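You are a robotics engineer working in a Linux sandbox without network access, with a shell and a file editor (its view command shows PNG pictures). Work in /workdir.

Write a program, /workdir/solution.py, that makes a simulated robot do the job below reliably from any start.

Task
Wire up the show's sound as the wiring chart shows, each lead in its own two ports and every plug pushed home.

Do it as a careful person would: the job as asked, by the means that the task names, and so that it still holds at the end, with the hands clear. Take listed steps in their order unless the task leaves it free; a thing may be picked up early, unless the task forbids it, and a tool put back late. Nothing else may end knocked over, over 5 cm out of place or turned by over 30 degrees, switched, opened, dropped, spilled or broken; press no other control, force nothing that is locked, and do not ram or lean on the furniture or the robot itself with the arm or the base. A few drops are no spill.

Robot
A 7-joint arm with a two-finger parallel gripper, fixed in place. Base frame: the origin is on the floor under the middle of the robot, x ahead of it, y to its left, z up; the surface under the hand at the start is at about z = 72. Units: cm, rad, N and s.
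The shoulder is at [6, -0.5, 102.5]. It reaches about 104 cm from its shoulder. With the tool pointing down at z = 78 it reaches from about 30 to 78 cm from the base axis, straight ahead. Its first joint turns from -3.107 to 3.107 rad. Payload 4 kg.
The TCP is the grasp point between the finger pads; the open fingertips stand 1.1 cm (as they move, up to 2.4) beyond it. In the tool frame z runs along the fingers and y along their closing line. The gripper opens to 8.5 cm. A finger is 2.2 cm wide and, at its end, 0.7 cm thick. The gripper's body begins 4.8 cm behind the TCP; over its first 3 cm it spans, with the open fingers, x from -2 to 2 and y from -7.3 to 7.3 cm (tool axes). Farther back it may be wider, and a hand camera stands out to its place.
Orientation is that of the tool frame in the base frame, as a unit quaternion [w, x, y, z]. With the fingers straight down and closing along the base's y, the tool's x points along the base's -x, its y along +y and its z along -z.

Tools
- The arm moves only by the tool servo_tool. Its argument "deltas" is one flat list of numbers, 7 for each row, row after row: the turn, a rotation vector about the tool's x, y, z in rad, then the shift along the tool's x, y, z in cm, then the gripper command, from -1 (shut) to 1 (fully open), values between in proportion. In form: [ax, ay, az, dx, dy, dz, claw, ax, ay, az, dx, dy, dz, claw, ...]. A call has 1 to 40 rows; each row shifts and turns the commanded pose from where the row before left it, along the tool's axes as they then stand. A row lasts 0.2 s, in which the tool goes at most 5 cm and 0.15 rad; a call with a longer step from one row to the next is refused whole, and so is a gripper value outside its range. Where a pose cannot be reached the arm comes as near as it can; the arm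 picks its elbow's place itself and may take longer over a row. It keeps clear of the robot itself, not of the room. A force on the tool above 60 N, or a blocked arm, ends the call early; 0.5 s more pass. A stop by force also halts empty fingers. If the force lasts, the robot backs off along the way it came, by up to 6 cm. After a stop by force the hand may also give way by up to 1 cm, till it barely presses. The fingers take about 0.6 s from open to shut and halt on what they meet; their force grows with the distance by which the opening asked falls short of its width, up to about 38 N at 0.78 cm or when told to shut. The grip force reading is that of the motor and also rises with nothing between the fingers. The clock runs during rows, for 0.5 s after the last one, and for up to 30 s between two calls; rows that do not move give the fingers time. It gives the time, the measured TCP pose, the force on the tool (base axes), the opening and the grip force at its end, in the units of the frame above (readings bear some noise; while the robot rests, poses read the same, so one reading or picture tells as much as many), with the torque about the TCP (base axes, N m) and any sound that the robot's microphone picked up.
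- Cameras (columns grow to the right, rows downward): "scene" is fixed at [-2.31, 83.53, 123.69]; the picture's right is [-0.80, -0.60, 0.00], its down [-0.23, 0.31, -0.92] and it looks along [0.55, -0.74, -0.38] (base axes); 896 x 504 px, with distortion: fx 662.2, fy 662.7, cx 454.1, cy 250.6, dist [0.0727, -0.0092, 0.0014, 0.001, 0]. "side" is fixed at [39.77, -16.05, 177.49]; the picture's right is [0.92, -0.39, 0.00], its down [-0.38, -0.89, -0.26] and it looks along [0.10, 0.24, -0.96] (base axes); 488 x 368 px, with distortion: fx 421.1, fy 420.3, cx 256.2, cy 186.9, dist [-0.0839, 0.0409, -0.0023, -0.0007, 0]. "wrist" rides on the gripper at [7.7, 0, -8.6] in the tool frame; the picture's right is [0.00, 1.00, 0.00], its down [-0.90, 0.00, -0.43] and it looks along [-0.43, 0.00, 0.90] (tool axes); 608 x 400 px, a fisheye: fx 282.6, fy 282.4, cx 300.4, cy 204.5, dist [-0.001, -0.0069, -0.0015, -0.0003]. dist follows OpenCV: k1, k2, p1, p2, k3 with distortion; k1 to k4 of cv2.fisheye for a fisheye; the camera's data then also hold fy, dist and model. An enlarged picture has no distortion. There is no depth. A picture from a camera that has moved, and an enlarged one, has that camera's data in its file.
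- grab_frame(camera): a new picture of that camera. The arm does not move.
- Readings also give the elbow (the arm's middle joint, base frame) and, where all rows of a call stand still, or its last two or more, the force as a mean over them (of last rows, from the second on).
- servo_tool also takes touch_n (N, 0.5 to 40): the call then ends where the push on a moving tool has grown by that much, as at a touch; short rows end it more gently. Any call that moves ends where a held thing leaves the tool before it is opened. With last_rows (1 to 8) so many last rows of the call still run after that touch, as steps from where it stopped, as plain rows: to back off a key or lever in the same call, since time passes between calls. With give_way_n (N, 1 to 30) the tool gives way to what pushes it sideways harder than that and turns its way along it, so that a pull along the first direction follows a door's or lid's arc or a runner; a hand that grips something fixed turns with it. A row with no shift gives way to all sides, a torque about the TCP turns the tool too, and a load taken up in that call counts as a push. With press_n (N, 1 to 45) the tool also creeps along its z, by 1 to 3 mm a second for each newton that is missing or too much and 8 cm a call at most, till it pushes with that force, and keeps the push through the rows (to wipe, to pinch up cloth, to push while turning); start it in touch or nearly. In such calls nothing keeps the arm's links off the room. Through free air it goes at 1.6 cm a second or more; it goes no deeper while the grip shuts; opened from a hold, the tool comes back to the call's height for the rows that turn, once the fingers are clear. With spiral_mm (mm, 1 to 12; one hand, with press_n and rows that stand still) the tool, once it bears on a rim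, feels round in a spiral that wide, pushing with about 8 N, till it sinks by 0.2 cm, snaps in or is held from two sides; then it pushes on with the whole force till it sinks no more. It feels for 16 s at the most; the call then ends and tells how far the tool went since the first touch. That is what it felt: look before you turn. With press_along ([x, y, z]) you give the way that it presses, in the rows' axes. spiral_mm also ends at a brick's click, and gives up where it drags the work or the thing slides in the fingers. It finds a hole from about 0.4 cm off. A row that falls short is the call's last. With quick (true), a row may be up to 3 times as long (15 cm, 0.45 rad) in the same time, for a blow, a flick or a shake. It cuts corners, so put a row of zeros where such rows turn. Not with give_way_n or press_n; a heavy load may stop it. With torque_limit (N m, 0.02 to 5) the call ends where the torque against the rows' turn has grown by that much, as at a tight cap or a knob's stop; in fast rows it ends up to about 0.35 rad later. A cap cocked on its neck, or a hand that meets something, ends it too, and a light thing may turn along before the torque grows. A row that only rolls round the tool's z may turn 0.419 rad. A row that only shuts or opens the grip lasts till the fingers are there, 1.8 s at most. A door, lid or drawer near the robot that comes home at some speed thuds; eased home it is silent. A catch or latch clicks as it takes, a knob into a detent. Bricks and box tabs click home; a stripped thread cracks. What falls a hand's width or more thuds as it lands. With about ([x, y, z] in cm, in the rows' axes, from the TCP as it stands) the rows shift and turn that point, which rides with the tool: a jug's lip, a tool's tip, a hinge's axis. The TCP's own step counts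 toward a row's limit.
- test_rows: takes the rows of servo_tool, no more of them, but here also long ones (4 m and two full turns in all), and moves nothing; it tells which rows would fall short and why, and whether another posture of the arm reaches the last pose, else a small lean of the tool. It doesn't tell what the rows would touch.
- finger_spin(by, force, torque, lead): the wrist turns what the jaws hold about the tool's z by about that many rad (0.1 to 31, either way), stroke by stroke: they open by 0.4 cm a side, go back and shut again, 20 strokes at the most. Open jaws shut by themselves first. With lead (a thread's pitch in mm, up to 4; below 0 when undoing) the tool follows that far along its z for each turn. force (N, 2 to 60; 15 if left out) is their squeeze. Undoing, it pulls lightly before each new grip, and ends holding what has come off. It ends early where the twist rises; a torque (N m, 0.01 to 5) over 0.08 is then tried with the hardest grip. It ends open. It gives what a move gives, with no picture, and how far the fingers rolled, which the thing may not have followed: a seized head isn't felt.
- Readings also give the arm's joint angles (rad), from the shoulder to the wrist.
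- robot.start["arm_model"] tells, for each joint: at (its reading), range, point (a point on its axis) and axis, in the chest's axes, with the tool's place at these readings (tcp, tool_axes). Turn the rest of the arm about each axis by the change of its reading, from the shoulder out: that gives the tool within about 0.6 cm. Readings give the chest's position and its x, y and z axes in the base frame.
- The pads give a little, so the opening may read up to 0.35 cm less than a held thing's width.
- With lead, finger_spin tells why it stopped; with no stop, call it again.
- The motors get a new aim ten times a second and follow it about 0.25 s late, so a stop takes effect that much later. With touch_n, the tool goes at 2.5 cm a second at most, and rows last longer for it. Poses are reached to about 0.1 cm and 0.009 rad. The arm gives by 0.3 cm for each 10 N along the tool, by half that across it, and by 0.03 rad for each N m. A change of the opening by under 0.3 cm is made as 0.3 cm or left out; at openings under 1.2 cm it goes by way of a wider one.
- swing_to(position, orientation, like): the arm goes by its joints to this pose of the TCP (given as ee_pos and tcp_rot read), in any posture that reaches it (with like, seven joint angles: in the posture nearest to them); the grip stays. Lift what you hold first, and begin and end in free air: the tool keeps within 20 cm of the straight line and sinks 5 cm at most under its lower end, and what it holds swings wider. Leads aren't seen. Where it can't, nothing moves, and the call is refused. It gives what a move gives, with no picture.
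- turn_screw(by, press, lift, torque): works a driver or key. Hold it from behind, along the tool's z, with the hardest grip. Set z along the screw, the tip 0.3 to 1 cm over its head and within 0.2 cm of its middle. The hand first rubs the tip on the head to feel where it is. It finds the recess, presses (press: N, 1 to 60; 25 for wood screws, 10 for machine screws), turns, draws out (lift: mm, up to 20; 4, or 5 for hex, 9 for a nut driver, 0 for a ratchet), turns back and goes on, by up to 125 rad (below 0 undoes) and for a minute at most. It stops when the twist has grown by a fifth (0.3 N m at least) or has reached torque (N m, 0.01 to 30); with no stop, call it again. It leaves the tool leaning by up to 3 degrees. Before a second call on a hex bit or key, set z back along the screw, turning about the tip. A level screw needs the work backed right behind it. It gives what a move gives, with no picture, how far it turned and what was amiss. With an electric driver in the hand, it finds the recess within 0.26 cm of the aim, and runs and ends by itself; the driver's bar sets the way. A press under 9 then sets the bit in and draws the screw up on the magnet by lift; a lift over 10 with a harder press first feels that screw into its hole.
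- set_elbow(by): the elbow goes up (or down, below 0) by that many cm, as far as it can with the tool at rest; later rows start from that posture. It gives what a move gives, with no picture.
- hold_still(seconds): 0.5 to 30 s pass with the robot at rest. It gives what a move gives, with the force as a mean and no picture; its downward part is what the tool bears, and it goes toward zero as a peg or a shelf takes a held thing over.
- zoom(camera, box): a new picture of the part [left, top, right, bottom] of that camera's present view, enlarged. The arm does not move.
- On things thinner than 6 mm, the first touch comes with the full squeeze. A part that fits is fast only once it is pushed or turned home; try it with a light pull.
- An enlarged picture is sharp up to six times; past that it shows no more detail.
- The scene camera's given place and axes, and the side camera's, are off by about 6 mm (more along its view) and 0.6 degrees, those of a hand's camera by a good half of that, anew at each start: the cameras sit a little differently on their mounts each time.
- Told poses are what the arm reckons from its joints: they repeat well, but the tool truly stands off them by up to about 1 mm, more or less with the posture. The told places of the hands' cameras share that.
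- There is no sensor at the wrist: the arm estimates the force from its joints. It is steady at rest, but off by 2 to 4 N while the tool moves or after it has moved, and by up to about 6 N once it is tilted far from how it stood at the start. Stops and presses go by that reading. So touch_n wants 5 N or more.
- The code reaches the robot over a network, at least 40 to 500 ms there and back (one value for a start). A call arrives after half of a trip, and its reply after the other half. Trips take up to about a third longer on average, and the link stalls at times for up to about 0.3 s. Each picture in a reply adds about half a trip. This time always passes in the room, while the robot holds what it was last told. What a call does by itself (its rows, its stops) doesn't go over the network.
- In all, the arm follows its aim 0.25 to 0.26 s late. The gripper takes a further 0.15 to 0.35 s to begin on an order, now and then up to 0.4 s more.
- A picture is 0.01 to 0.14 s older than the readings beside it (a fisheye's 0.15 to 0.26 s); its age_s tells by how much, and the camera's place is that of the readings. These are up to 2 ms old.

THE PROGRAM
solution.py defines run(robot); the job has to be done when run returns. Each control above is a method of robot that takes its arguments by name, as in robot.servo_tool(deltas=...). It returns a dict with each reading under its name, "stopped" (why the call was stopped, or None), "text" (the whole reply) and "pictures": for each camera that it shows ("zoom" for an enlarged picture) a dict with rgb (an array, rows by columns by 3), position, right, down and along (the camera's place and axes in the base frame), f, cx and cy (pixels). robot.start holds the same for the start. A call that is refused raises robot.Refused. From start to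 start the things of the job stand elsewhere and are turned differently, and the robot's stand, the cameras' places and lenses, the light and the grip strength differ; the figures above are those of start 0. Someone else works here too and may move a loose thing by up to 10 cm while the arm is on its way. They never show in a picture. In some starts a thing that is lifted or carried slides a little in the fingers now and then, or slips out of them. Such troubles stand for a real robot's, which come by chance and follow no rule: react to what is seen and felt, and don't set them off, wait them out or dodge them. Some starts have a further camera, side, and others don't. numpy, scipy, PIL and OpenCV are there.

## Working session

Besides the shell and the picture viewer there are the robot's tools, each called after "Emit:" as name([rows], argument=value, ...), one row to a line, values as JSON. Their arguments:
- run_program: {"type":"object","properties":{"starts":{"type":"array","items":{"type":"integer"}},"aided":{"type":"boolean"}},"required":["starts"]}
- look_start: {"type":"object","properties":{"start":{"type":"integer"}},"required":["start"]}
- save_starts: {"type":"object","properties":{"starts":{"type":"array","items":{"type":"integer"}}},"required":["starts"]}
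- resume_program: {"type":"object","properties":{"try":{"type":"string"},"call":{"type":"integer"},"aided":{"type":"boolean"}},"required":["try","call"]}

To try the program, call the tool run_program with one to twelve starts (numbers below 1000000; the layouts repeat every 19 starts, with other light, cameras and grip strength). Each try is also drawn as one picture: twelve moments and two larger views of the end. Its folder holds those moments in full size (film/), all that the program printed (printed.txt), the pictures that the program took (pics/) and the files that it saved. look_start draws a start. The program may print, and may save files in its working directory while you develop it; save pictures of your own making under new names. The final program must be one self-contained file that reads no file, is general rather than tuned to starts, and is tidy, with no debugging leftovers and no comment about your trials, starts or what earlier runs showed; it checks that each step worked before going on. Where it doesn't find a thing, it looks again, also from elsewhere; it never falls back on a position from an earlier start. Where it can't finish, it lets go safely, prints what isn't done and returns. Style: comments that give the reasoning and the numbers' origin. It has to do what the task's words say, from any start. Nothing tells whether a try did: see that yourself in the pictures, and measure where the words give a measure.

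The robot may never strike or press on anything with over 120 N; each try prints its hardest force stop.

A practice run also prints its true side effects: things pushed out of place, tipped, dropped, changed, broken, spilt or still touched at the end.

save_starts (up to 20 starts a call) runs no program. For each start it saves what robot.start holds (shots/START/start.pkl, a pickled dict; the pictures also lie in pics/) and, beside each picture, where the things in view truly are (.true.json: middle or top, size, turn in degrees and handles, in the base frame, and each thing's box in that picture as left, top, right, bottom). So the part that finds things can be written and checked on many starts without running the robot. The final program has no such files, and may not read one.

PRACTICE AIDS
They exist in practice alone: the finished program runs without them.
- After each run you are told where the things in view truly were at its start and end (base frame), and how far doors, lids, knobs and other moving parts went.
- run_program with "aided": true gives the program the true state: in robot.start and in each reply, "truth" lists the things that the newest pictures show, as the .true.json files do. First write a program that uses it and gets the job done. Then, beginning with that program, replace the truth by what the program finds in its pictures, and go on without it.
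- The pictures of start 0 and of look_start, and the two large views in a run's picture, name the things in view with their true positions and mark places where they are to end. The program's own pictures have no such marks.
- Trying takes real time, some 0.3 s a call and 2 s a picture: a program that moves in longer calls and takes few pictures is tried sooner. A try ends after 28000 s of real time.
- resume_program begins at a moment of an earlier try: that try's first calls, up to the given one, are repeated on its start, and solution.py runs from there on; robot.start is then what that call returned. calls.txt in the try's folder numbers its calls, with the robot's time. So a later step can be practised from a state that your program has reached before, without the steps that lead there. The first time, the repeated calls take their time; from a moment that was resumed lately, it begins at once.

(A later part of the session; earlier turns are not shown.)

```bash
cd /workdir; cat dev/src/e_plan.py
```

```text
# ------------------------------------------------------------------------ planning grasps

PAD = 1.1           # half the width of a finger
FINGER = 0.75       # its thickness at the tip
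PUSH, HARD_PUSH = 32, 45        # N; the task says that a plug takes 45 at the most
SAG = rad(10)       # PUSH at the fingertips, 20 cm from the wrist, at 0.03 rad for each N m


def hand_outline(opening):
    """Points on the hand's outside, from the fingertips, in tool axes.

    The measures were taken from side views of the gripper.
    """
    w = opening / 2
    back = np.r_[0, 0.5, 1.2:11.5:0.7]
    side = np.interp(back, (0, 0.5, 3.3, 4, 8.7, 10, 11.5),
                     (w + FINGER, w + 1.35, w + 1.5, w + 3.05, 6.3, 6.4, 4.5))
    depth = np.interp(back, (3.3, 4), (PAD, 1.4))
    parts = [np.column_stack([i * depth, j * side, -back]) for i in (-1, 1) for j in (-1, 1)]
    parts.append(grid((-1.95, 1.95), (-w - 2, w + 2), -np.arange(3.9, 11.5, 0.9)))     # inner links
    parts += [flat(3.75 * np.exp(1j * rad(np.arange(0, 360, 30))), z) for z in (-11.4, -13, -15, -19, -26)]
    parts.append(grid((-5.5, -3.3), (-1.5, 1.5), (-10.2, -12, -13.7)))                 # box at the back
    parts += [grid([x], (-1.3, 1.3), [z]) for x, z in ((6.5, -11.5), (7.7, -11), (8.9, -10.4), (10, -12.8))]
    parts.append(grid((4, 7.8), (-4.5, 0, 4.5), (-15.4, -18.4)))                       # wrist module
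    return np.concatenate(parts)


def placed(poses, points):
    """Points given in tool axes from the fingertips, for each pose: poses by points by 3."""
    return poses[..., None, :3] + points @ np.swapaxes(tool_axes(poses), -1, -2)


class Desk:
    """The ports, the plugs that are in them, and all that the hand has to keep clear of."""

    def __init__(self, ports):
        self.ports = ports
        self.plugged = {}       # port's name: how far its plug stands out, None till it is seen

    def obstacles(self):
        """Boxes as (low corner, high corner); sizes as measured in enlarged pictures."""
        y = {name: port[1] for name, port in self.ports.items()}
        left, speaker = y["HOST OUT"], y["SPEAKER IN"]
        boxes = [
            ((0, speaker - 4.6, -9), (10, left + 3.1, 8.4)),                        # all the fronts
            ((1.5, y["RECORDER B"] - 3.5, 0), (10, y["MIXER IN 1"] + 2.5, 10)),     # knobs and keys
            ((3.9, y["STOVE OUT"] - 3.1, 0), (7, left + 3.1, 12.5)),                # aerials
            ((0, speaker - 4.6, 0), (9, speaker + 4.6, 14.4)),
            ((11, speaker, 0), (50, left, 34)),                                     # the chart
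            ((-30, left + 16, -9), (30, 200, 200)),                                 # a stand by the table
            ((-40, -200, 0), (50, speaker - 19, 15)),                               # ornaments
        ]
        # A plug in its port, with the first 2.5 cm of its cord, which hardly bend.
        boxes += [(self.ports[name] - (BARREL + SLEEVE + 2.5, 0.7, 0.7), self.ports[name] + (0, 0.7, 0.7))
                  for name in self.plugged]
        return np.array(boxes, np.float32)

    def clearance(self, poses, opening):
        """The least distance from the hand to an obstacle; below 0 they overlap."""
        points = placed(poses, hand_outline(opening)).astype(np.float32)
        first, last = points.reshape(-1, 3).min(0), points.reshape(-1, 3).max(0)
        least = np.full(poses.shape[:-1], 5.0)
        for low, high in self.obstacles():
            if (first < high + 5).all() and (last > low - 5).all():
                out = np.maximum(low - points, points - high)
                distance = np.linalg.norm(np.maximum(out, 0), axis=-1) + np.minimum(out.max(-1), 0)
                least = np.minimum(least, distance.min(-1))
        return least


class Hold:
    """Where a plug sits in the hand: the middle of its barrel's front, from the fingertips
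    in tool axes, and the hand's tilt at which the plug is level.  The pads see to the rest."""

    def __init__(self, front, tilt):
        self.front, self.tilt = np.array([front[0], 0, front[2]]), tilt

    def at(self, ahead):
        return self.front + np.multiply.outer(ahead, [np.cos(self.tilt), 0, np.sin(self.tilt)])

    def pose(self, front, roll):
        """The hand's pose that has the barrel's front there, pointing into the boxes."""
        pose = np.array([0, 0, 0, 0, self.tilt, roll])
        return shifted(pose, front - tool_axes(pose) @ self.front)


class Grasp:
    """A pose for the fingers to come down in, and their opening on the way.

    kind is "plug" (to plug it in), or "barrel" or "cord" (to shift it by that part, to the
    pose goal); behind is how far along the lead it is from the barrel's middle.
    """

    def __init__(self, kind, plug, pose, opening, cost, behind):
        self.kind, self.plug, self.pose = kind, plug, pose
        self.opening, self.cost, self.behind = opening, cost, behind
        self.goal = None

    def above(self, height):
        """On the way in: straight above, but for the hand's roll."""
        yaw, _, roll = self.pose[3:]
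        return shifted(self.pose, height * (np.array([0, 0, 1]) - np.tan(roll) * heading(yaw + np.pi / 2)))

    def hold(self):
        return Hold((self.plug.at(BARREL / 2) - self.pose[:3]) @ tool_axes(self.pose), self.pose[4])


def across(points, yaws, tilts, rolls, floor, opening):
    """Poses that straddle a round thing, at points on its axis, with the lowest corner of
    the fingers at the height floor; and how long a line the pads then touch on it."""
    lowest = PAD * np.abs(np.sin(tilts)) * np.cos(rolls) + (opening / 2 + FINGER) * np.abs(np.sin(rolls))
    past = (points[:, 2] - floor - lowest) / np.cos(rolls)
    tips = points + (past * np.sin(rolls))[:, None] * heading(yaws + np.pi / 2)
    tips[:, 2] = floor + lowest
    touch = PAD + np.clip(past / np.maximum(np.abs(np.tan(tilts)), 0.1), -PAD, PAD)
    return np.column_stack([tips, yaws, tilts, rolls]), touch


def dragged(chain, moves):
    """Where the last two points of a chain end if its first link is dragged by each move.

    All are x + iy.  The other links trail, each after the one before.
    """
    lengths = np.abs(np.diff(chain))
    chain = np.tile(chain, (len(moves), 1))
    for _ in range(15):
        chain[:, :2] += moves[:, None] / 15
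        for i in range(2, chain.shape[1]):
            chain[:, i] = chain[:, i - 1] + lengths[i - 1] * np.exp(1j * np.angle(chain[:, i] - chain[:, i - 1]))
    return chain[:, -2], chain[:, -1]


def least_cost(grasps):
    return min(filter(None, grasps), key=lambda grasp: grasp.cost, default=None)


class Planner:
    """Chooses grasps.  Costs are in arbitrary units: 0 is ideal, 2 is doubtful."""

    def __init__(self, arm, desk):
        self.arm, self.desk = arm, desk
        self.failed = []        # grasps that did not work

    def crushing(self, top, heights, poses, opening, width):
        """A cost for leads under the fingers, on their way down and in to that width.

        It is the mean depth to which the fingers would press into them, 1.5 for 0.1 mm.
        """
        sweep = np.linspace(width / 2, opening / 2 + FINGER + 0.1, 9)
        along = np.linspace(-PAD - 0.1, PAD + 0.1, 9)
        knuckle = opening / 2 + np.array([1.05, 1.35])
        points = placed(poses, np.concatenate([grid(along, np.r_[-sweep, sweep], [0]),
                                               grid(along[2:-2], np.r_[-knuckle, knuckle], [-0.5])]))
        return 150 * np.maximum(top.read(heights, points) - np.maximum(points[..., 2], 0.05), 0).mean(1)

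    def cheapest(self, kind, plug, poses, opening, cost, behind, margin=0.2):
        """A dozen or more of the cheapest poses that the arm reaches and that clear the boxes."""
        poses = self.arm.unwound(poses)
        strain = self.arm.strain(poses)
        cost = cost + strain ** 2
        for grasp in self.failed:
            if grasp.kind == kind:
                cost = cost + np.maximum(1.5 - np.linalg.norm(poses[:, :2] - grasp.pose[:2], axis=1) / 2, 0)
        order = np.array([i for i in np.argsort(cost) if strain[i] < 1 and cost[i] < 15], int)
        grasps = []
        for part in np.array_split(order, len(order) // 300 + 1):
            if len(grasps) >= 12 or not len(part):
                break
            clear = self.desk.clearance(poses[part], opening)
            grasps += [Grasp(kind, plug, poses[i], opening, cost[i] + max(0, margin + 0.5 - c), behind[i])
                       for i, c in zip(part, clear) if c > margin]
        return grasps

    def port_roll(self, hold, port, slack=0.0):
        """The roll about the plug's axis that is easiest on the arm at this port, or None.

        slack eases the limits, for a plug that is already in the hand.
        """
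        rolls = rad(np.arange(-45, 46, 5))
        poses = np.array([[hold.pose(port - (back, 0, 0), roll) for back in (0, 4.5)] for roll in rolls])
        strain = self.arm.strain(poses.reshape(-1, 6)).reshape(-1, 2).max(1)
        # Under the push the hand swings towards the boxes.
        sagged = Hold(hold.front, hold.tilt - SAG)
        clear = self.desk.clearance(np.array([sagged.pose(port, roll) for roll in rolls]), 2.2)
        cost = 3 * strain ** 2 + np.abs(rolls) + np.maximum(-clear, 0)
        cost += 100 * ((strain > 1 + slack) | (clear < -slack))
        return rolls[cost.argmin()] if cost.min() < 100 else None

    def for_plugging(self, top, plug, port):
        """The best grasp across the barrel from which the plug can go into the port, or None.

        The camera is on the pin's side, where it sees the pin.  The fingers point some 17
        degrees ahead, which lifts the camera over the boxes and keeps the links off their
        fronts, and take the barrel's rear two thirds.
        """
        heights, r = top.heights(plug), plug.size[0]
        behind, turn, tilt, roll = grid((0.5, 0.75, 0.3), rad([0, -7, 7]), rad([13, 17, 20]),
                                        rad(np.arange(-12, 13, 3))).T
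        grasps = []
        for gap in (0.5, 0.3):
            opening = 2 * (r + gap)
            poses, touch = across(plug.at(-behind), plug.yaw + turn, tilt, roll, 0.03, opening)
            # On too short a line of touch the plug pitches or is squeezed out.
            cost = (self.crushing(top, heights, poses, opening, 2 * r) + 3 * np.abs(turn) + 2 * np.abs(roll)
                    + 3 * np.abs(tilt - rad(17)) + np.abs(behind - 0.5) + 2 * (0.5 - gap)
                    + 2 * np.maximum(1.7 - touch, 0) + 20 * (touch < 1.2))
            grasps += self.cheapest("plug", plug, poses, opening, cost, behind)
        grasps.sort(key=lambda grasp: grasp.cost)
        return next((grasp for grasp in grasps[:60] if self.port_roll(grasp.hold(), port) is not None), None)

    def barrel_pinch(self, top, plug):
        """The best way to pinch a barrel that only has to be shifted, or None.

        The hand may lean away from a box, or to keep one finger above a cord.  Beyond 24
        degrees that finger would hardly get behind the barrel.
        """
        opening = 2 * plug.size[0] + 0.4
        side, roll, tilt, turn, behind = grid((0, np.pi), rad(np.arange(-24, 25, 4)), rad([0, 7, -7]),
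                                              rad([0, -10, 10]), (0, 0.7, -0.7)).T
        poses, _ = across(plug.at(-behind), plug.yaw + side + turn, tilt, roll, -0.05, opening)
        cost = (0.4 + self.crushing(top, top.heights(plug), poses, opening, opening - 0.4) + 8 * roll ** 2
                + 3 * np.abs(tilt) + 3 * np.abs(turn) + 0.5 * np.abs(behind))
        return least_cost(self.cheapest("barrel", plug, poses, opening, cost, behind, margin=0.05))

    def cord_press(self, top, plug, cord, stretch):
        """The best way to set the shut fingertips on a stretch of the cord, or None.

        The cord clings to them more than to the table, so it can be slid even from the foot
        of a box, where no finger fits behind it.  The nearer the plug, the better it follows.
        """
        stretch = range(stretch[0], min(stretch[1], len(cord) - 2))
        if not stretch:
            return None
        i, turn, aside, tilt = grid(stretch, rad(np.arange(0, 360, 22.5)), (0, -1, 1), rad([0, 5, -5])).T
        i = i.astype(int)
        yaws = np.angle((cord[i - 2] - cord[i + 2]) @ [1, 1j, 0])
        aside *= 0.3 + 0.3 * np.abs(np.sin(turn))       # the cord stays 0.45 inside the tips' edge
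        tips = cord[i] + aside[:, None] * heading(yaws + np.pi / 2) + (0, 0, 0.05)
        poses = np.column_stack([tips, yaws + turn, tilt, np.zeros(len(i))])
        others = top.heights()
        top.draw(others, cord, 0.9, 0)
        under = top.read(others, placed(poses, grid(np.linspace(-1.2, 1.2, 7), np.linspace(-1.1, 1.1, 7), [0])))
        own = top.read(top.layers[plug.colour], cord[i[:, None] + np.arange(-2, 3)]).mean(1)
        behind = BARREL / 2 + SLEEVE + 0.5 * i
        cost = (0.4 + 20 * under.mean(1) + 4 * (1 - own) + 0.08 * behind + 0.4 * np.abs(aside) + 5 * np.abs(tilt)
                + np.maximum(2 - STRIP - poses[:, 0], 0))
        return least_cost(self.cheapest("cord", plug, poses, 0.0, cost, behind, margin=0.05))

    def for_shifting(self, top, plug, anchor):
        """The best way to get a plug into the open, or None.

        anchor is the port that holds the lead's other end, or None.  Only the plug's own
        half of the cord counts: the other may arch up to that port.
        """
        cord = top.trace(plug)
        grasps = [self.cord_press(top, plug, cord, stretch) for stretch in ((3, 9), (9, 25), (25, 50))]
        grasps = list(filter(None, grasps + [plug.score and self.barrel_pinch(top, plug)]))
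        for grasp in grasps:
            self.set_goal(top, cord, grasp, anchor)
        return least_cost(grasps)

    def set_goal(self, top, cord, grasp, anchor):
        """Find the pose to which the hand should take a lead so that its plug lies free."""
        plug = grasp.plug
        turns = rad(np.arange(-90, 91, 15)) if grasp.kind == "barrel" else [0]
        dx, dy, turn = grid(np.arange(-15, 16, 1.0), np.arange(-15, 16, 1.0), turns).T
        moves = dx + 1j * dy
        poses = grasp.pose + np.column_stack([dx, dy, turn]) @ np.eye(6)[[0, 1, 3]]
        # The cord is stiff.  It springs back from a short move or a sharp turn, and a long
        # move drags the rest of it about.
        cost = 0.1 * np.abs(moves) + 0.8 * np.abs(turn) + 50 * (np.abs(moves) < 3.5)
        pointing, middles = np.exp(1j * (plug.yaw + turn)), plug.middle @ [1, 1j, 0] + moves
        held = int(2 * max(grasp.behind - BARREL / 2 - SLEEVE, 0))
        if grasp.behind > 7:
            # From here on the plug trails.  Links of 4 cm stand for the cord's stiffness;
            # it can't be pushed.
            chain = np.r_[cord[np.linspace(held, 0, held // 8 + 2).astype(int)], plug.at([BARREL / 2])] @ [1, 1j, 0]
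            rears, fronts = dragged(chain, moves)
            pointing = np.exp(1j * np.angle(fronts - rears))
            middles = fronts - BARREL / 2 * pointing
            cost += 0.5 * np.maximum((moves * np.exp(-1j * np.angle(chain[1] - chain[0]))).real, 0)

        heights = top.heights(plug)
        top.draw(heights, cord[:held + 16], 0.9, 0)
        room = cv2.distanceTransform((heights == 0).astype(np.uint8), cv2.DIST_L2, 3) * top.CELL
        # A later grasp needs 2.3 cm beside the barrel, and a little more for a miss.
        for along, wanted in ((-1.4, 3.0), (0.5, 3.0), (3.0, 1.2)):
            cost += np.maximum(wanted - top.read(room, flat(middles + along * pointing)), 0)
        if grasp.kind == "cord":        # what lies in the way is swept along
            for start, end in ((plug.middle, middles), (grasp.pose[:3], poses[:, :2] @ [1, 1j])):
                way = np.linspace(start @ [1, 1j, 0], end, 16)[3:]
                cost += 0.8 * (top.read(room, flat(way)) < 0.6).any(0)
        later = np.column_stack([flat(middles), np.angle(pointing), np.outer(np.ones(len(moves)), (rad(17), 0))])
        cost += 2 * self.arm.strain(later) ** 2 + 2 * self.arm.strain(poses) ** 2
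        # The open hand needs 7.5 cm before the boxes.  A plug that isn't seen may hang well
        # below the table's edge.
        from_edge = 6 if plug.score else 14
        cost += 1.5 * np.maximum(middles.real + 7.5, 0) + np.maximum(from_edge - STRIP - middles.real, 0)
        cost += 5 * np.maximum(3 - STRIP - poses[:, 0], 0)
        cost += 50 * (np.abs(self.arm.unwound(poses)[:, 3] - poses[:, 3]) > 1)
        if anchor is not None:
            cost += np.maximum(np.linalg.norm(poses[:, :3] - anchor, axis=1) + grasp.behind - CORD_LENGTH, 0)
        best = np.argsort(cost)[:300]
        cost[best] += 50 * (self.desk.clearance(poses[best], 2.2) < 0.5)
        i = best[cost[best].argmin()]
        grasp.goal, grasp.cost = poses[i], grasp.cost + min(0.4 * cost[i], 10)
```

```bash
cd /workdir; cat dev/src/b_survey.py dev/src/c_chart.py
```

```text
# -------------------------------------------------------------------- finding the ports

def guess_rows(views):
    """Rough frames for the row of boxes from wide pictures, the likeliest first.

    Seen from above, the row is a dark bar, 78 cm long, beside a brighter strip of table
    with thin coloured lines on it.
    """
    ticks = np.arange(-100, 100, 0.5)
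    x, y = np.meshgrid(ticks + 20, ticks, indexing="ij")
    shades, coloured = [], []
    for view in views:
        rgb, seen = view.sample(np.dstack([x, y, np.full_like(x, PORT_Z)]))
        shades.append((np.log(rgb.mean(2) + 8) * seen, seen))
        rgb, seen = view.sample(np.dstack([x, y, np.full_like(x, 0.3)]))
        tint = (rgb + 10) / (rgb + 10).mean(2, keepdims=True)
        around = cv2.medianBlur(np.clip(tint * 80, 0, 255).astype(np.uint8), 11) / 80
        thin = (np.linalg.norm(tint - around, axis=2) > 0.25) & seen
        coloured.append(cv2.dilate(thin.astype(np.uint8), np.ones((3, 3))))
    leads = np.sum(coloured, 0) >= 2        # on the table top, two views agree

    def strip(image, depth, length, ahead):
        return np.roll(cv2.blur(image, (2 * length, 2 * depth)), -2 * ahead, 0)

    guesses = []
    for yaw in rad(np.arange(-180, 180, 3)):
        turn = cv2.getRotationMatrix2D((200, 200), -np.degrees(yaw), 1)

        def turned(image):
            return cv2.warpAffine(image.astype(np.float32), turn, (400, 400))

        contrast = 0
        for shade, seen in shades:
            shade, seen = turned(shade), turned(seen)
            bar, table = strip(seen, 6, 78, 3), strip(seen, 10, 78, -9)
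            step = strip(shade, 10, 78, -9) / (table + 1e-3) - strip(shade, 6, 78, 3) / (bar + 1e-3)
            contrast = contrast + np.minimum(bar, table) * np.clip(step, -1, 0.9)
        score = np.maximum(contrast, 0) * np.maximum(strip(turned(leads), 24, 76, -13), 0)
        i, j = np.unravel_index(score.argmax(), score.shape)
        column, row = cv2.invertAffineTransform(turn) @ [j, i, 1]
        # The boxes' shadow makes the bar begin about 3 cm early.
        front = np.array([row / 2 - 80, column / 2 - 100, 0]) + 3 * heading(yaw)
        guesses.append((score[i, j], Frame(front[0], front[1], yaw)))
    frames = []
    for _, frame in sorted(guesses, key=lambda guess: -guess[0]):
        faces_robot = frame.from_base(np.zeros(3))[0] < -30
        if faces_robot and all(abs(wrap(frame.yaw - other.yaw)) > 0.35 for other in frames):
            frames.append(frame)
    return frames[:4]


def ellipse_points(ellipse, scale):
    """48 points round an OpenCV ellipse that is enlarged by scale (one value or 48)."""
    centre, (a, b), angle = ellipse
    t = np.linspace(0, 2 * np.pi, 48, endpoint=False)
    z = (a * np.cos(t) + 1j * b * np.sin(t)) / 2 * scale * np.exp(1j * rad(angle))
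    return np.stack([z.real, z.imag], -1) + centre


def find_rings(view):
    """Outlines (48 pixels each) of evenly bright rings with a dark middle on a dark ground."""
    grey = cv2.GaussianBlur(view.rgb.min(2).astype(np.float32), (0, 0), 0.8)

    def shades(ellipse, scales):
        px = np.stack([ellipse_points(ellipse, s) for s in scales])
        return ndimage.map_coordinates(grey, [px[..., 1], px[..., 0]], order=1, mode="nearest")

    rings = []
    for level in 16 * 1.17 ** np.arange(16):    # the light varies, so try many levels
        contours, _ = cv2.findContours((grey > level).astype(np.uint8), cv2.RETR_LIST,
                                       cv2.CHAIN_APPROX_NONE)
        for contour in contours:
            if not 30 < len(contour) < 900:
                continue
            ellipse = cv2.fitEllipse(contour)
            centre, (a, b), _ = ellipse
            if not (a > 6 and b < 5 * a and abs(cv2.contourArea(contour) / (np.pi * a * b / 4) - 1) < 0.04):
                continue
            if any(np.linalg.norm(ring.mean(0) - centre) < b / 2 for ring in rings):
                continue
            band = shades(ellipse, (0.68, 0.8))
            bright, ground = np.median(band), np.median(shades(ellipse, [1.25]))
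            if (bright < 1.3 * ground or shades(ellipse, [0.08]).mean() > 0.75 * bright
                    or band.std() > 0.25 * (bright - ground)):
                continue
            # The outline is where the shade falls most steeply on the way out.
            scales = np.linspace(0.7, 1.3, 25)
            fall = np.maximum(-np.diff(shades(ellipse, scales), axis=0), 0) ** 2
            edge = ((scales[1:] + scales[:-1]) / 2) @ fall / (fall.sum(0) + 1e-9)
            rings.append(ellipse_points(cv2.fitEllipse(ellipse_points(ellipse, edge).astype(np.float32)), 1))
    return rings


class Survey:
    """Gathers the rings seen from several places and works out the ports from them."""

    def __init__(self, arm):
        self.arm = arm
        self.sightings = []     # (picture, pixel of a ring's middle)
        self.pattern = np.array(list(PORT_PATTERN.values()))

    def add(self, view):
        for ring in find_rings(view):
            # A port's ring has the right size if it is taken to be at the ports' height;
            # the letters O on the boxes are smaller.
            middle = view.on_plane(ring.mean(0), 2, PORT_Z)
            rays = view.rays(ring)
            radius = np.linalg.norm(rays - rays.mean(0), axis=1).max() * np.linalg.norm(middle - view.position)
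            if abs(radius / RING_R - 1) < 0.15:
                self.sightings.append((view.picture, ring.mean(0)))

    def places(self):
        frame, mount = self.arm.frame, self.arm.mount
        return np.array([View(picture, frame, mount).on_plane(px, 2, PORT_Z)
                         for picture, px in self.sightings]).reshape(-1, 3)

    def match(self):
        """Lay the pattern of ports on the rings, and move the arm's frame onto it."""
        places = self.places() @ [1, 1j, 0]
        best = (0, None)
        for a, b in itertools.combinations(places, 2):
            for p, q in itertools.combinations(self.pattern, 2):
                if p - q < 8 or abs(abs(a - b) - (p - q)) > 0.8:
                    continue
                left, right = (a, b) if a.imag > b.imag else (b, a)
                along = (left - right) / abs(a - b)
                miss = np.abs(places[:, None] - (left + (self.pattern - p) * along))
                score = np.maximum(1 - (miss.min(0) / 1.5) ** 2, 0).sum()
                if score > best[0]:
                    best = (score, miss)
        if best[0] < 4.5:       # three evenly spaced ports occur twice in the row
            return False
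        near = best[1].min(1) < 1.5
        along, origin = np.polyfit(self.pattern[best[1].argmin(1)[near]], places[near], 1)
        x, y, _ = self.arm.frame.to_base([origin.real, origin.imag, 0])
        self.arm.use_frame(Frame(x, y, self.arm.frame.yaw + np.angle(along / 1j)))
        return True

    def named(self):
        """The sightings that lie on a port, with that port's number."""
        miss = np.abs((self.places() @ [1, 1j, 0])[:, None] - 1j * self.pattern)
        return [(*seen, m.argmin()) for seen, m in zip(self.sightings, miss) if m.min() < 1.5]

    def adjust(self):
        """Fit the camera's mount, the row and each port to all sightings together."""
        arm, named = self.arm, self.named()
        views = [View(picture, arm.frame) for picture, _, _ in named]
        axes = np.array([view.axes for view in views])
        places = np.array([view.position for view in views])
        rays = np.array([view.rays(px) @ view.axes for view, (_, px, _) in zip(views, named)])
        number = [n for _, _, n in named]

        def ports(v):
            return np.column_stack([v[6] + v[7] * v[9:], v[9:], np.full(12, v[8])])

        def misses(v):
            true_rays = np.einsum("nij,nj->ni", axes, Rotation.from_rotvec(v[:3]).apply(rays))
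            return np.cross(true_rays, ports(v)[number] - places - axes @ v[3:6])

        def residuals(v):
            # Each term is divided by its spread: 1 mm for the arm, and the task's
            # 0.35 degrees and 3.5 mm for the mount.
            return np.r_[misses(v).ravel() / 0.1, v[:3] / rad(0.35), v[3:6] / 0.35,
                         (v[8] - PORT_Z) / 0.05, (v[9:] - self.pattern) / 1.0]

        fit = optimize.least_squares(residuals, np.r_[np.zeros(8), PORT_Z, self.pattern],
                                     loss="soft_l1", f_scale=1.5).x
        found = arm.frame.to_base(ports(fit))
        x, y, _ = arm.frame.to_base([fit[6], 0, 0])
        arm.mount = fit[:6]
        arm.use_frame(Frame(x, y, arm.frame.yaw - np.arctan(fit[7])))
        return dict(zip(PORT_PATTERN, arm.frame.from_base(found)))


def viewing_pose(arm, points, eye, yaw=0.0, tilt=rad(10)):
    """A pose that puts the hand camera near eye and shows the points, clear of the fingers.

    yaw and tilt are wishes.
    """
    wishes = grid((0, -4, 4, 8), (0, -6, 6, -14, 14), (0, 3, 7), rad(np.arange(-165, 166, 15)),
                  rad([-15, 0, 10, 20]), rad([-30, -15, 0, 15, 30]))
    poses = wishes + np.r_[eye, yaw, 0, 0]
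    poses[:, :3] -= tool_axes(poses) @ arm.camera_in_tool()[0]
    px = arm.pixels_from(poses, np.asarray(points, float))
    # The fingers begin at row 232 of the picture; its corners are dark.
    outside = np.maximum(np.abs(px - [304, 118]) - [220, 112], 0).sum(-1).max(-1)
    strain = arm.strain(poses)
    cost = (outside / 10 + np.linalg.norm(wishes[:, :3], axis=1) / 6 + 4 * strain + 100 * (strain > 0.8)
            + np.abs(wishes[:, 3]) + 2 * np.abs(poses[:, 4] - tilt) + 2 * np.abs(poses[:, 5]))
    return arm.unwound(poses[cost.argmin()])


def go_high(arm, pose):
    """Go to a pose well above the boxes, and arrive with the elbow up."""
    if not (arm.can(pose) and arm.move(pose, rest=STILL) and arm.is_plain()):
        arm.swing(pose)
        arm.move(pose, rest=STILL)


def front_patch(y, half_width):
    """The corners of a piece of the box fronts, from the table to above the ports."""
    return grid([0], (y - half_width, y + half_width), (0, 8))


def find_ports(arm):
    """Find the row of boxes, set the arm's frame on it and give each port's place."""
    views = [View(arm.robot.start["pictures"][name], arm.frame) for name in ("scene", "wrist")]
    # Should no guess be right, look all round at the arm's middle reach.
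    all_round = [Frame(*(55 * heading(yaw))[:2], yaw) for yaw in rad([0, -45, 45, -90, 90])]
    for frame in guess_rows(views) + all_round:
        arm.use_frame(frame)
        survey = Survey(arm)
        for y in (0, -12, 12):
            # High enough to clear the chart, whose top is 32 cm over the table.
            patch = grid((-6, 6), (y - 16, y + 16), [PORT_Z])
            go_high(arm, viewing_pose(arm, patch, (-24, y, 40), arm.azimuth(np.array([-24, y, 0])) + 1.5))
            survey.add(arm.look(patch))
            if survey.match():
                break
        else:
            continue
        break
    else:
        raise Trouble("the row of ports was not found")

    # Three passes with the hand turned and tilted differently part the mount's errors
    # from the ports' places.  The eye sees the fronts at about 45 degrees.
    stations = [25, 0, -25]
    for twist, tilt in ((rad(100), 0), (0, rad(20)), (rad(-100), 0)):
        for y in stations:
            patch, eye = front_patch(y, 14), np.array([-20, 0.9 * y, 32])
            go_high(arm, viewing_pose(arm, patch, eye, arm.azimuth(eye) + twist, tilt))
            survey.add(arm.look(patch))
        stations.reverse()
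    survey.match()
    survey.adjust()     # with the mount known, more rings are put to their ports
    return survey.adjust()


# -------------------------------------------------------------------- reading the chart

# Hues in degrees, once the ground is made grey; white has none.
HUES = {"red": 0, "orange": 25, "yellow": 49, "green": 125, "blue": 218}
COLOURS = [*HUES, "white"]


def colour_layers(rgb, ground):
    """For each colour of lead but white, how much each pixel looks like it, from 0 to 1."""
    hue, saturation, value = cv2.split(cv2.cvtColor((rgb + 4) / (ground + 4), cv2.COLOR_RGB2HSV))
    nearest = np.abs(wrap(rad(hue[..., None] - list(HUES.values())))).argmin(-1)
    # The green is a dull one: its saturation is 0.45, that of the others 0.7.
    vivid = np.clip((saturation - np.where(nearest == 3, 0.17, 0.25)) / 0.2, 0, 1) * (value > 0.25)
    return {colour: (vivid * (nearest == i)).astype(np.float32) for i, colour in enumerate(HUES)}


def on_board(px):
    """Points on a plane that leans behind the mixer about as the chart does, 1 mm a pixel.

    As long as the camera stands still, it doesn't matter that the chart is off this plane.
    """
    z = 40 - px[..., 1] / 10
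    return np.stack([13 + 0.3 * z, 35 - px[..., 0] / 10, z], -1)


def find_rows(view):
    """Ways to see the chart: its rows' colours from the top, and a homography.

    Each row is a coloured bar between two labels.  The homography takes (along, row), where
    the bars run from along = 0 to 1, to the pixels of on_board.
    """
    rgb, _ = view.sample(on_board(np.dstack(np.meshgrid(np.arange(700), np.arange(420)))))
    paper = np.median(rgb[150:300, 280:420], axis=(0, 1))
    bars = {}
    for colour, layer in colour_layers(cv2.GaussianBlur(rgb, (0, 0), 0.8), paper).items():
        labels, _ = ndimage.label(layer > 0.3)
        found = []
        for i, box in enumerate(ndimage.find_objects(labels), 1):
            y, x = np.nonzero(labels[box] == i) + np.array([[box[0].start], [box[1].start]])
            length = 12 ** 0.5 * x.std()        # the spread of an evenly filled bar
            if 70 < length < 190 and 4 < len(x) / length < 18:
                line = np.polyfit(x, y, 1)
                ends = x.mean() + np.array([-0.5, 0.5]) * length
                if abs(line[0]) < 0.5 and (y - np.polyval(line, x)).std() < 6:
                    found.append((abs(x.mean() - 350), np.column_stack([ends, np.polyval(line, ends)])))
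        if not found:
            return []
        bars[colour] = min(found, key=lambda bar: bar[0])[1]
    order = sorted(bars, key=lambda colour: bars[colour][:, 1].mean())
    ends = np.concatenate([bars[colour] for colour in order])
    # The white bar doesn't stand out.  Its row is the one that leaves the rows evenly spaced.
    layouts = []
    for white in range(6):
        ideal = grid([row for row in range(6) if row != white], (0, 1))[:, ::-1].copy()
        homography, _ = cv2.findHomography(ideal, ends)
        if homography is not None and np.abs(cv2.perspectiveTransform(ideal[None], homography) - ends).max() < 4:
            layouts.append((order[:white] + ["white"] + order[white:], homography))
    return layouts


def ink_columns(ink):
    """A line of text, cut to its ink and brought to 160 columns of 16 blurred values."""
    y, x = np.nonzero(ink > 0.5)
    line = cv2.resize(ink[y.min():y.max() + 1, x.min():x.max() + 1].astype(np.float32), (160, 16),
                      interpolation=cv2.INTER_AREA)
    return cv2.GaussianBlur(line, (0, 0), 0.8).T


def lettered(name):
    """A port's name in bold letters like the chart's, as ink_columns gives it."""
    image = Image.new("L", (500, 80))
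    pen, font = ImageDraw.Draw(image), ImageFont.load_default(60)
    pen.text((5, 70), name.replace(" ", "  "), 255, font, anchor="ls", stroke_width=1)
    if name.endswith("1"):      # on the chart it has a foot
        right = image.getbbox()[2]
        pen.rectangle((right - 18, 65, right + 9, 70), 255)
    return ink_columns(np.array(image) / 255)


def read_label(grey):
    """The port's name that is most like the text in this picture of a label, or None."""
    paper = cv2.morphologyEx(grey, cv2.MORPH_CLOSE, np.ones((21, 21))) + 1
    ink = 1 - grey / paper
    ink = np.clip(2 * ink / np.percentile(ink, 95) - 0.6, 0, 1)
    labels, _ = ndimage.label(ink > 0.3)
    # The label's frame is cut by the picture's edge or is a flat line; letters are tall.
    letters = [i for i, (rows, _) in enumerate(ndimage.find_objects(labels), 1)
               if rows.start > 0 and rows.stop < len(ink) and rows.stop - rows.start > 0.25 * len(ink)]
    ink[~np.isin(labels, letters)] = 0
    if (ink > 0.5).sum() < 100:
        return None
    # The letters differ in width from ours, so the columns are matched elastically.
    unlike = ((ink_columns(ink)[:, None, None] - [lettered(name) for name in PORT_PATTERN]) ** 2).mean(-1)
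    total = np.where(np.arange(160) < 2, unlike[0], np.inf)
    for step in unlike[1:]:
        before = np.pad(total, ((0, 0), (2, 0)), constant_values=np.inf)
        total = step + np.minimum(before[:, 1:-1], np.minimum(before[:, 2:], before[:, :-2]) + 0.05)
    return list(PORT_PATTERN)[total[:, -2:].min(1).argmin()]


def read_row(arm, row, homography):
    """The names to the left and right of a bar, each read in an enlarged picture of its own."""
    names = []
    for middle in (-0.445, 1.445):      # the labels' measures, in bar lengths and rows
        spots = np.meshgrid(middle + np.linspace(-0.43, 0.43, 310), row + np.linspace(-0.47, 0.15, 62))
        points = on_board(cv2.perspectiveTransform(np.dstack(spots), homography))
        view = arm.look(points[::61, ::309].reshape(-1, 3))
        names.append(read_label(view.sample(points)[0].mean(2)))
    return tuple(names)


def read_chart(arm):
    """The two ports of each lead.  A reading counts if it names every port."""
    board = np.r_[grid([12], (-28, 22), [0]), grid([24], (-32, 24), [32])]
    for eye in ((-22, -4, 48), (-20, -18, 52), (-20, 12, 52), (-12, -4, 56), (-28, -4, 44)):
        go_high(arm, viewing_pose(arm, board, eye, rad(-110), 0))
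        for colours, homography in find_rows(arm.look(board)):
            wiring = {colour: read_row(arm, row, homography) for row, colour in enumerate(colours)}
            if set(itertools.chain(*wiring.values())) == set(PORT_PATTERN):
                return wiring
    raise Trouble("the wiring chart could not be read")
```

```bash
cd /workdir; cat dev/src/d_leads.py; cat dev/debug.py dev/t5.py dev/sum.sh dev/show.sh dev/resume.sh
```

```text
# -------------------------------------------------------------------- finding the leads

# A plug's score is 1 if all of it shows.  Under 0.5 it is partly covered, or it is no plug
# but a bundle of cords.
SURE, FAINT = 0.5, 0.28


class Plug:
    """A plug on the table: the middle of its barrel and the heading of its pin."""

    def __init__(self, colour, size, middle, yaw, score):
        self.colour, self.size, self.middle, self.yaw, self.score = colour, size, middle, yaw, score

    def at(self, ahead):
        return self.middle + np.multiply.outer(ahead, heading(self.yaw))


def table_layers(rgb, seen):
    """The colour layers of a picture of the table, with layers for white and black."""
    table = np.median(rgb[seen], axis=0)
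    layers = colour_layers(rgb, table)
    # White and black are told against the table near by, which has glare and shadows.
    grey = rgb.mean(2)
    coarse = cv2.resize(grey, None, fx=0.25, fy=0.25, interpolation=cv2.INTER_AREA)
    ground = cv2.resize(ndimage.percentile_filter(coarse, 60, size=15), grey.shape[::-1]) + 1.0
    neutral = rgb / table * table.mean()
    room = np.maximum(np.minimum(1.75 * ground, 245) - ground, 20)      # glare leaves less
    layers["white"] = np.clip((neutral.min(2) - ground) / room * 3 - 1, 0, 1) * (sum(layers.values()) < 0.3)
    layers["black"] = np.clip((0.7 - neutral.max(2) / ground) / 0.2, 0, 1)
    return layers


class TopView:
    """The table as seen from straight above, and what lies on it.

    It is pieced together from tiles: a view, and the two corners of the part that it shows.
    loose gives the size and number of each colour's loose plugs, plugged the ports in use.
    """

    CELL = 0.07
    LEVEL = 0.6     # the height of the plugs' axes: there the picture is true to place

    def __init__(self, tiles, loose, plugged):
        corners = np.array([corner for _, *pair in tiles for corner in pair])
        self.low, high = corners.min(0), corners.max(0)
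        x, y = np.meshgrid(*[np.arange(a, b, self.CELL) for a, b in zip(self.low, high)], indexing="ij")
        self.points = np.dstack([x, y, np.full_like(x, self.LEVEL)])
        self.layers = {colour: np.zeros(x.shape, np.float32) for colour in (*COLOURS, "black")}
        slant = np.full(x.shape, np.inf)
        for view, (_, right), (_, left) in tiles:
            part = np.s_[:, slice(*np.searchsorted(y[0], (right, left)))]
            rgb, seen = view.sample(self.points[part])
            # Plugs that are in their ports hang in front of the table in the picture.
            hidden = np.zeros(x.shape, np.uint8)
            for port in plugged:
                outline = view.project(port + grid((0, -BARREL - SLEEVE), (-0.9, 0.9), (-0.7, 0.7)))
                outline = self.cells(view.on_plane(outline, 2, self.LEVEL))[:, ::-1]
                cv2.fillConvexPoly(hidden, cv2.convexHull(outline.astype(np.int32)), 1)
            offset = np.where(seen & (hidden[part] == 0), np.abs(y[part] - (left + right) / 2), np.inf)
            better = offset < slant[part]
            slant[part][better] = offset[better]
            for colour, layer in table_layers(cv2.GaussianBlur(rgb, (0, 0), 0.7), seen).items():
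                self.layers[colour][part][better] = layer[better]
        self.seen = np.isfinite(slant)
        self.dark = self.layers.pop("black")
        self.filled = np.minimum(sum(self.layers.values()), 1)
        self.plugs = [plug for colour, (size, count) in loose.items()
                      for plug in self.find_plugs(colour, size)[:count]]

    def cells(self, points):
        return (points[..., :2] - self.low) / self.CELL

    def read(self, layer, points):
        return ndimage.map_coordinates(layer, np.moveaxis(self.cells(points), -1, 0), order=1, output=float)

    def find_plugs(self, colour, size):
        """Plugs of one colour, the clearest first: a barrel, the black sleeve, then the cord."""
        own = self.layers[colour]
        # Another lead may lie over a plug, so its colour doesn't count against one.
        other = self.filled - own - (self.layers["white"] if colour != "white" else 0)
        other = np.maximum(other, 0)
        barrel = 2 * np.maximum(cv2.morphologyEx(own, cv2.MORPH_CLOSE, np.ones((4, 4))), 0.6 * other) - 1
        sleeve = 2 * np.maximum(self.dark, 0.35 * other) - 1
        # Only a barrel, not a cord, fills most of a square of 1 cm.
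        square = (round(1 / self.CELL),) * 2
        likely = (cv2.blur(barrel, square) > 0.25) & (cv2.blur(own, square) > 0.25)
        starts = self.points[::3, ::3][likely[::3, ::3]]

        def score(places, r=size[0]):
            def mean(layer, ahead, aside):
                spots = (places[:, :2] @ [1, 1j])[:, None] + np.exp(1j * places[:, 2:]) * (grid(ahead, aside) @ [1, 1j])
                return self.read(layer, flat(spots)).mean(1)

            along, aside = np.linspace(-1.25, 1.25, 7), (0.13 - r, -0.25, 0, 0.25, r - 0.13)
            body = (mean(barrel, along, aside) + np.minimum(3 * mean(own, along, aside) - 1, 0)
                    - 0.4 * mean(own, along[1:-1], (-r - 0.12, r + 0.12))
                    - 0.3 * mean(own, (-1.6, 1.6), (-0.42, 0.42)))
            tail = 0.75 * mean(sleeve, (-1.75, -1.95, -2.15), (-0.14, 0, 0.14)) + 0.25 * mean(barrel, (-2.7, -2.95), [0])
            return body * (0.6 + 0.4 * tail)

        plugs = []
        places = np.array([(x, y, yaw) for x, y, _ in starts for yaw in rad(np.arange(0, 360, 12))]).reshape(-1, 3)
        scores = score(places)
        while len(scores) and scores.max() > FAINT / 2:
            best = places[scores.argmax()]
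            for reach in (0.16, 0.08, 0.04):
                near = best + grid(*[(-1, -0.5, 0, 0.5, 1)] * 3) * [reach, reach, reach * 0.8]
                fits = score(near)
                best = near[fits > fits.max() - 0.003].mean(0)
            plug = Plug(colour, size, np.r_[best[:2], size[0]], best[2], fits.max())
            if plug.score > FAINT and -STRIP < plug.middle[0] < -0.55:
                plugs.append(plug)
            gap = np.linalg.norm(places[:, None, :2] - plug.at(np.linspace(-1.2, 1.2, 7))[:, :2], axis=2)
            scores[gap.min(1) < 2 * size[0] - 0.3] = 0
        return sorted(plugs, key=lambda plug: -plug.score)

    def follow(self, colour, start, yaws):
        """A cord from a point on, as far as it can be followed: a point every 0.5 cm.

        It leaves in one of those headings.  The 150 best paths so far are carried along.
        """
        own = self.layers[colour]
        # Going on under another lead costs little, over the bare table much.
        gain = cv2.GaussianBlur(1.5 * own + 0.45 * (self.filled - own), (0, 0), 0.15 / self.CELL) - 0.5
        paths, totals = np.full((len(yaws), 1), start @ [1, 1j, 0]), np.zeros(len(yaws))
        turns = rad(np.arange(-24, 25, 4))      # a cord bends no tighter than 1.2 cm
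        best = (0, paths[0])
        for _ in range(int(2 * CORD_LENGTH)):
            yaws = (yaws[:, None] + turns).ravel()
            ends = np.repeat(paths[:, -1], len(turns)) + 0.5 * np.exp(1j * yaws)
            gains = np.where(self.read(self.seen, flat(ends)) > 0.5, self.read(gain, flat(ends)), -0.5)
            totals = (totals[:, None] - 2 * turns ** 2).ravel() + gains
            keep = np.argsort(-totals)[:150]
            paths = np.column_stack([paths[keep // len(turns)], ends[keep]])
            yaws, totals = yaws[keep], totals[keep]
            if totals[0] > best[0]:
                best = (totals[0], paths[0])
            elif totals[0] < best[0] - 1.5:
                break
        return flat(best[1], CORD_R)

    def trace(self, plug):
        """The cord from a plug's sleeve on."""
        return self.follow(plug.colour, plug.at(-BARREL / 2 - SLEEVE), np.array([plug.yaw + np.pi]))

    def cord_ends(self, colour, size):
        """Stand-ins for a plug that isn't seen, at the places where its cord is lost to view."""
        labels, count = ndimage.label(self.layers[colour] > 0.5)
        if count == 0:
            return []
        piece = self.points[labels == 1 + np.bincount(labels.ravel())[1:].argmax()]
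        cord = piece[[len(piece) // 4]]
        ends = []
        for _ in range(2):      # out to one end, and from there to the other
            cord = self.follow(colour, cord[-1], rad(np.arange(0, 360, 30)))
            if len(cord) > 8:
                along = unit(cord[-2] - cord[-5])
                ends.append(Plug(colour, size, cord[-2] + (BARREL / 2 + SLEEVE) * along,
                                 np.arctan2(along[1], along[0]), 0))
        return ends

    def draw(self, layer, points, width, value):
        """Set layer to value along a line through the points."""
        cells = np.round(16 * self.cells(points)[:, ::-1]).astype(np.int32)
        cv2.polylines(layer, [cells], False, value, max(1, round(width / self.CELL)), shift=4)

    def heights(self, target=None):
        """How high the leads lie at each cell, without the target plug."""
        own = self.layers[target.colour].copy() if target else 0
        rest = self.filled - own
        if target:
            self.draw(own, target.at(np.array([-1.6, 1.2])), 2 * target.size[0] + 0.6, 0)
            pin = target.at(np.array([1.4, 1.4 + target.size[2]]))
            self.draw(own, pin, 1.1, 0)
            if target.colour != "white":    # a bare pin glints like the white lead
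                glint = self.layers["white"].copy()
                self.draw(glint, pin, 1.1, 0)
                rest = rest - self.layers["white"] + glint
        heights = ((own + rest > 0.5) * 2 * CORD_R).astype(np.float32)
        if target:
            # A cord that crosses the barrel is stiff enough to stay high on either side.
            axis = target.at(np.linspace(-BARREL / 2, BARREL / 2, 15))
            crossed = axis[self.read(rest, axis) > 0.5]
            if len(crossed):
                distance = np.linalg.norm((self.points - crossed.mean(0))[..., :2], axis=2)
                heights += (heights > 0) * np.maximum(2 * target.size[0] - 0.25 * distance, 0)
        for plug in self.plugs:
            if plug is not target and plug.score > SURE:
                r, pin_r, pin = plug.size
                self.draw(heights, plug.at(np.array([-2.2, 1.4 + pin - pin_r])), max(2 * pin_r, 0.5), r + 0.35)
                self.draw(heights, plug.at(np.array([-1.1, 1.1])), 2 * r, 2 * r)
        return heights


# ---- development harness (not part of the final program)
import pickle as _pk, time as _tm, traceback as _tb
_OUT = open('debug.txt', 'w')
def say(*a):
    print(*[x.round(2) if isinstance(x, np.ndarray) else round(float(x), 2) if isinstance(x, float) else x for x in a], file=_OUT, flush=True)
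class _Spy:
    def __init__(s, robot):
        s._r = robot; s.log = []; s.Refused = robot.Refused; s.start = robot.start; s.t0 = _tm.time(); s.clock = 0
    def __getattr__(s, name):
        f = getattr(s._r, name)
        def g(**k):
            r = f(**k); n = len(s.log) + 1
            s.log.append((name, k, r))
            if 'ee_pos' in r:
                s.clock = r['clock']
                extra = [l for l in r['text'].split('\n') if not l.startswith(('clock','ee_pos','tcp_rot','wrist_force','mean force','moment','opening','grip_force','joint','elbow','chest'))]
                a = globals().get('_ARM'); p = ''
                if a is not None:
                    a.reply = r; m = a.measured(); p = '%s %s F%s' % (m[:3].round(2), np.degrees(wrap(m[3:])).round(0), a.force().round(0))
                say('  #%d %s t=%.0f/%.0f %s o=%.2f q=%s %s %s' % (n, name[:5], r['clock'], _tm.time() - s.t0, p, r['opening'], np.round(r['joint angles'], 1), {x: y for x, y in k.items() if x in ('press_n','spiral_mm','touch_n')} or '', ' | '.join(extra)[:330]))
            elif name == 'test_rows':
                if 'every row' not in r['text']: say('  #%d test: %s' % (n, r['text'][:200].replace('\n', ' | ')))
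            else: say('  #%d %s' % (n, name))
            return r
        return g
_init = Arm.__init__
def _spy_init(self, robot):
    _init(self, robot); globals()['_ARM'] = self
Arm.__init__ = _spy_init
_NOTES = []
def note(kind, **k):
    _NOTES.append((kind, len(_SPY.log), {a: (dict(vars(b)) if hasattr(b, '__dict__') else b) for a, b in k.items()}))
_run = run
def run(robot):
    np.set_printoptions(suppress=True, linewidth=200)
    global _SPY
    _SPY = spy = _Spy(robot)
    try: _run(spy)
    except Exception: say(_tb.format_exc()); print(_tb.format_exc()[-300:])
    a = globals().get('_ARM')
    _pk.dump(dict(start=robot.start, log=spy.log, notes=_NOTES, frame=a and (*a.frame.origin[:2], a.frame.yaw), mount=a and a.mount), open('log.pkl', 'wb'))

WIRING = {"red": ("HOST OUT", "MIXER IN 2"), "blue": ("GUEST OUT", "MIXER IN 3"), "yellow": ("STOVE OUT", "MIXER IN 1"),
          "white": ("MIXER A", "RECORDER A"), "green": ("MIXER B", "RECORDER B"), "orange": ("MIXER MON", "SPEAKER IN")}
STEPS = 40
#!/bin/bash
# sum.sh RUNDIR : compact decisions with call numbers
awk '/^  #/{split($1,a,"#"); n=a[2]; split($3,b,"[=/]"); if(b[1]=="t")t=b[2]; next} !/^(SCAN|costs|frame|counts|CHART True)/{ if($1=="GAP"){g=$(NF-1); if(g!="None" && g<0.11) next}; if($1=="HOLD" && $2>0.55 && $4<0.3) next; print "#" n, "t" t, $0}' $1/debug.txt | sed -E 's/\[ +/[/g; s/ +\]/]/g; s/  +/ /g; s/([0-9]\.[0-9])[0-9]/\1/g; s/\. / /g; s/\.\]/]/g' | cut -c1-${2:-130}
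show () 
{ 
    awk -v a=$2 -v b=$3 '/^  #/{split($1,x,"#"); n=x[2]+0} n>=a && n<=b' runs/$1/debug.txt | grep -v zoom | sed -E 's/q=\[[^]]*\]//; s/stops so far: [0-9], the hardest at [0-9]+ N//; s/; the commanded pose is now the measured one//; s/  +/ /g' | cut -c1-${4:-300}
}
#!/bin/bash
# resume.sh RUN CALL STEPS : build a solution.py that goes on with the job from that call
cd /workdir
cat > dev/t6.py <<F

def run(robot):
    import pickle
    L = pickle.load(open('/workdir/runs/$1/log.pkl', 'rb')); now = robot.start; robot.start = L['start']
    arm = Arm(robot); arm.use_frame(Frame(*L['frame'])); arm.mount = L['mount']; arm.reply = now
    arm.aim = arm.unwound(arm.measured()); arm.opening = now['opening'] * (now['opening'] > 0.3)
    desk = Desk([k['ports'] for kd, n, k in L['notes'] if kd == 'ports'][0]); note('ports', ports=desk.ports)
    for kd, n, k in L['notes']:
        if kd == 'seat' and n <= $2: desk.plugged[k['name']] = 0.0
    global STEPS; STEPS = $3
    job = Job(arm, desk, WIRING); job.troubles = ${4:-0}; job.work(); print(job.undone())
F
dev/build.sh dev/t5.py dev/t6.py
```

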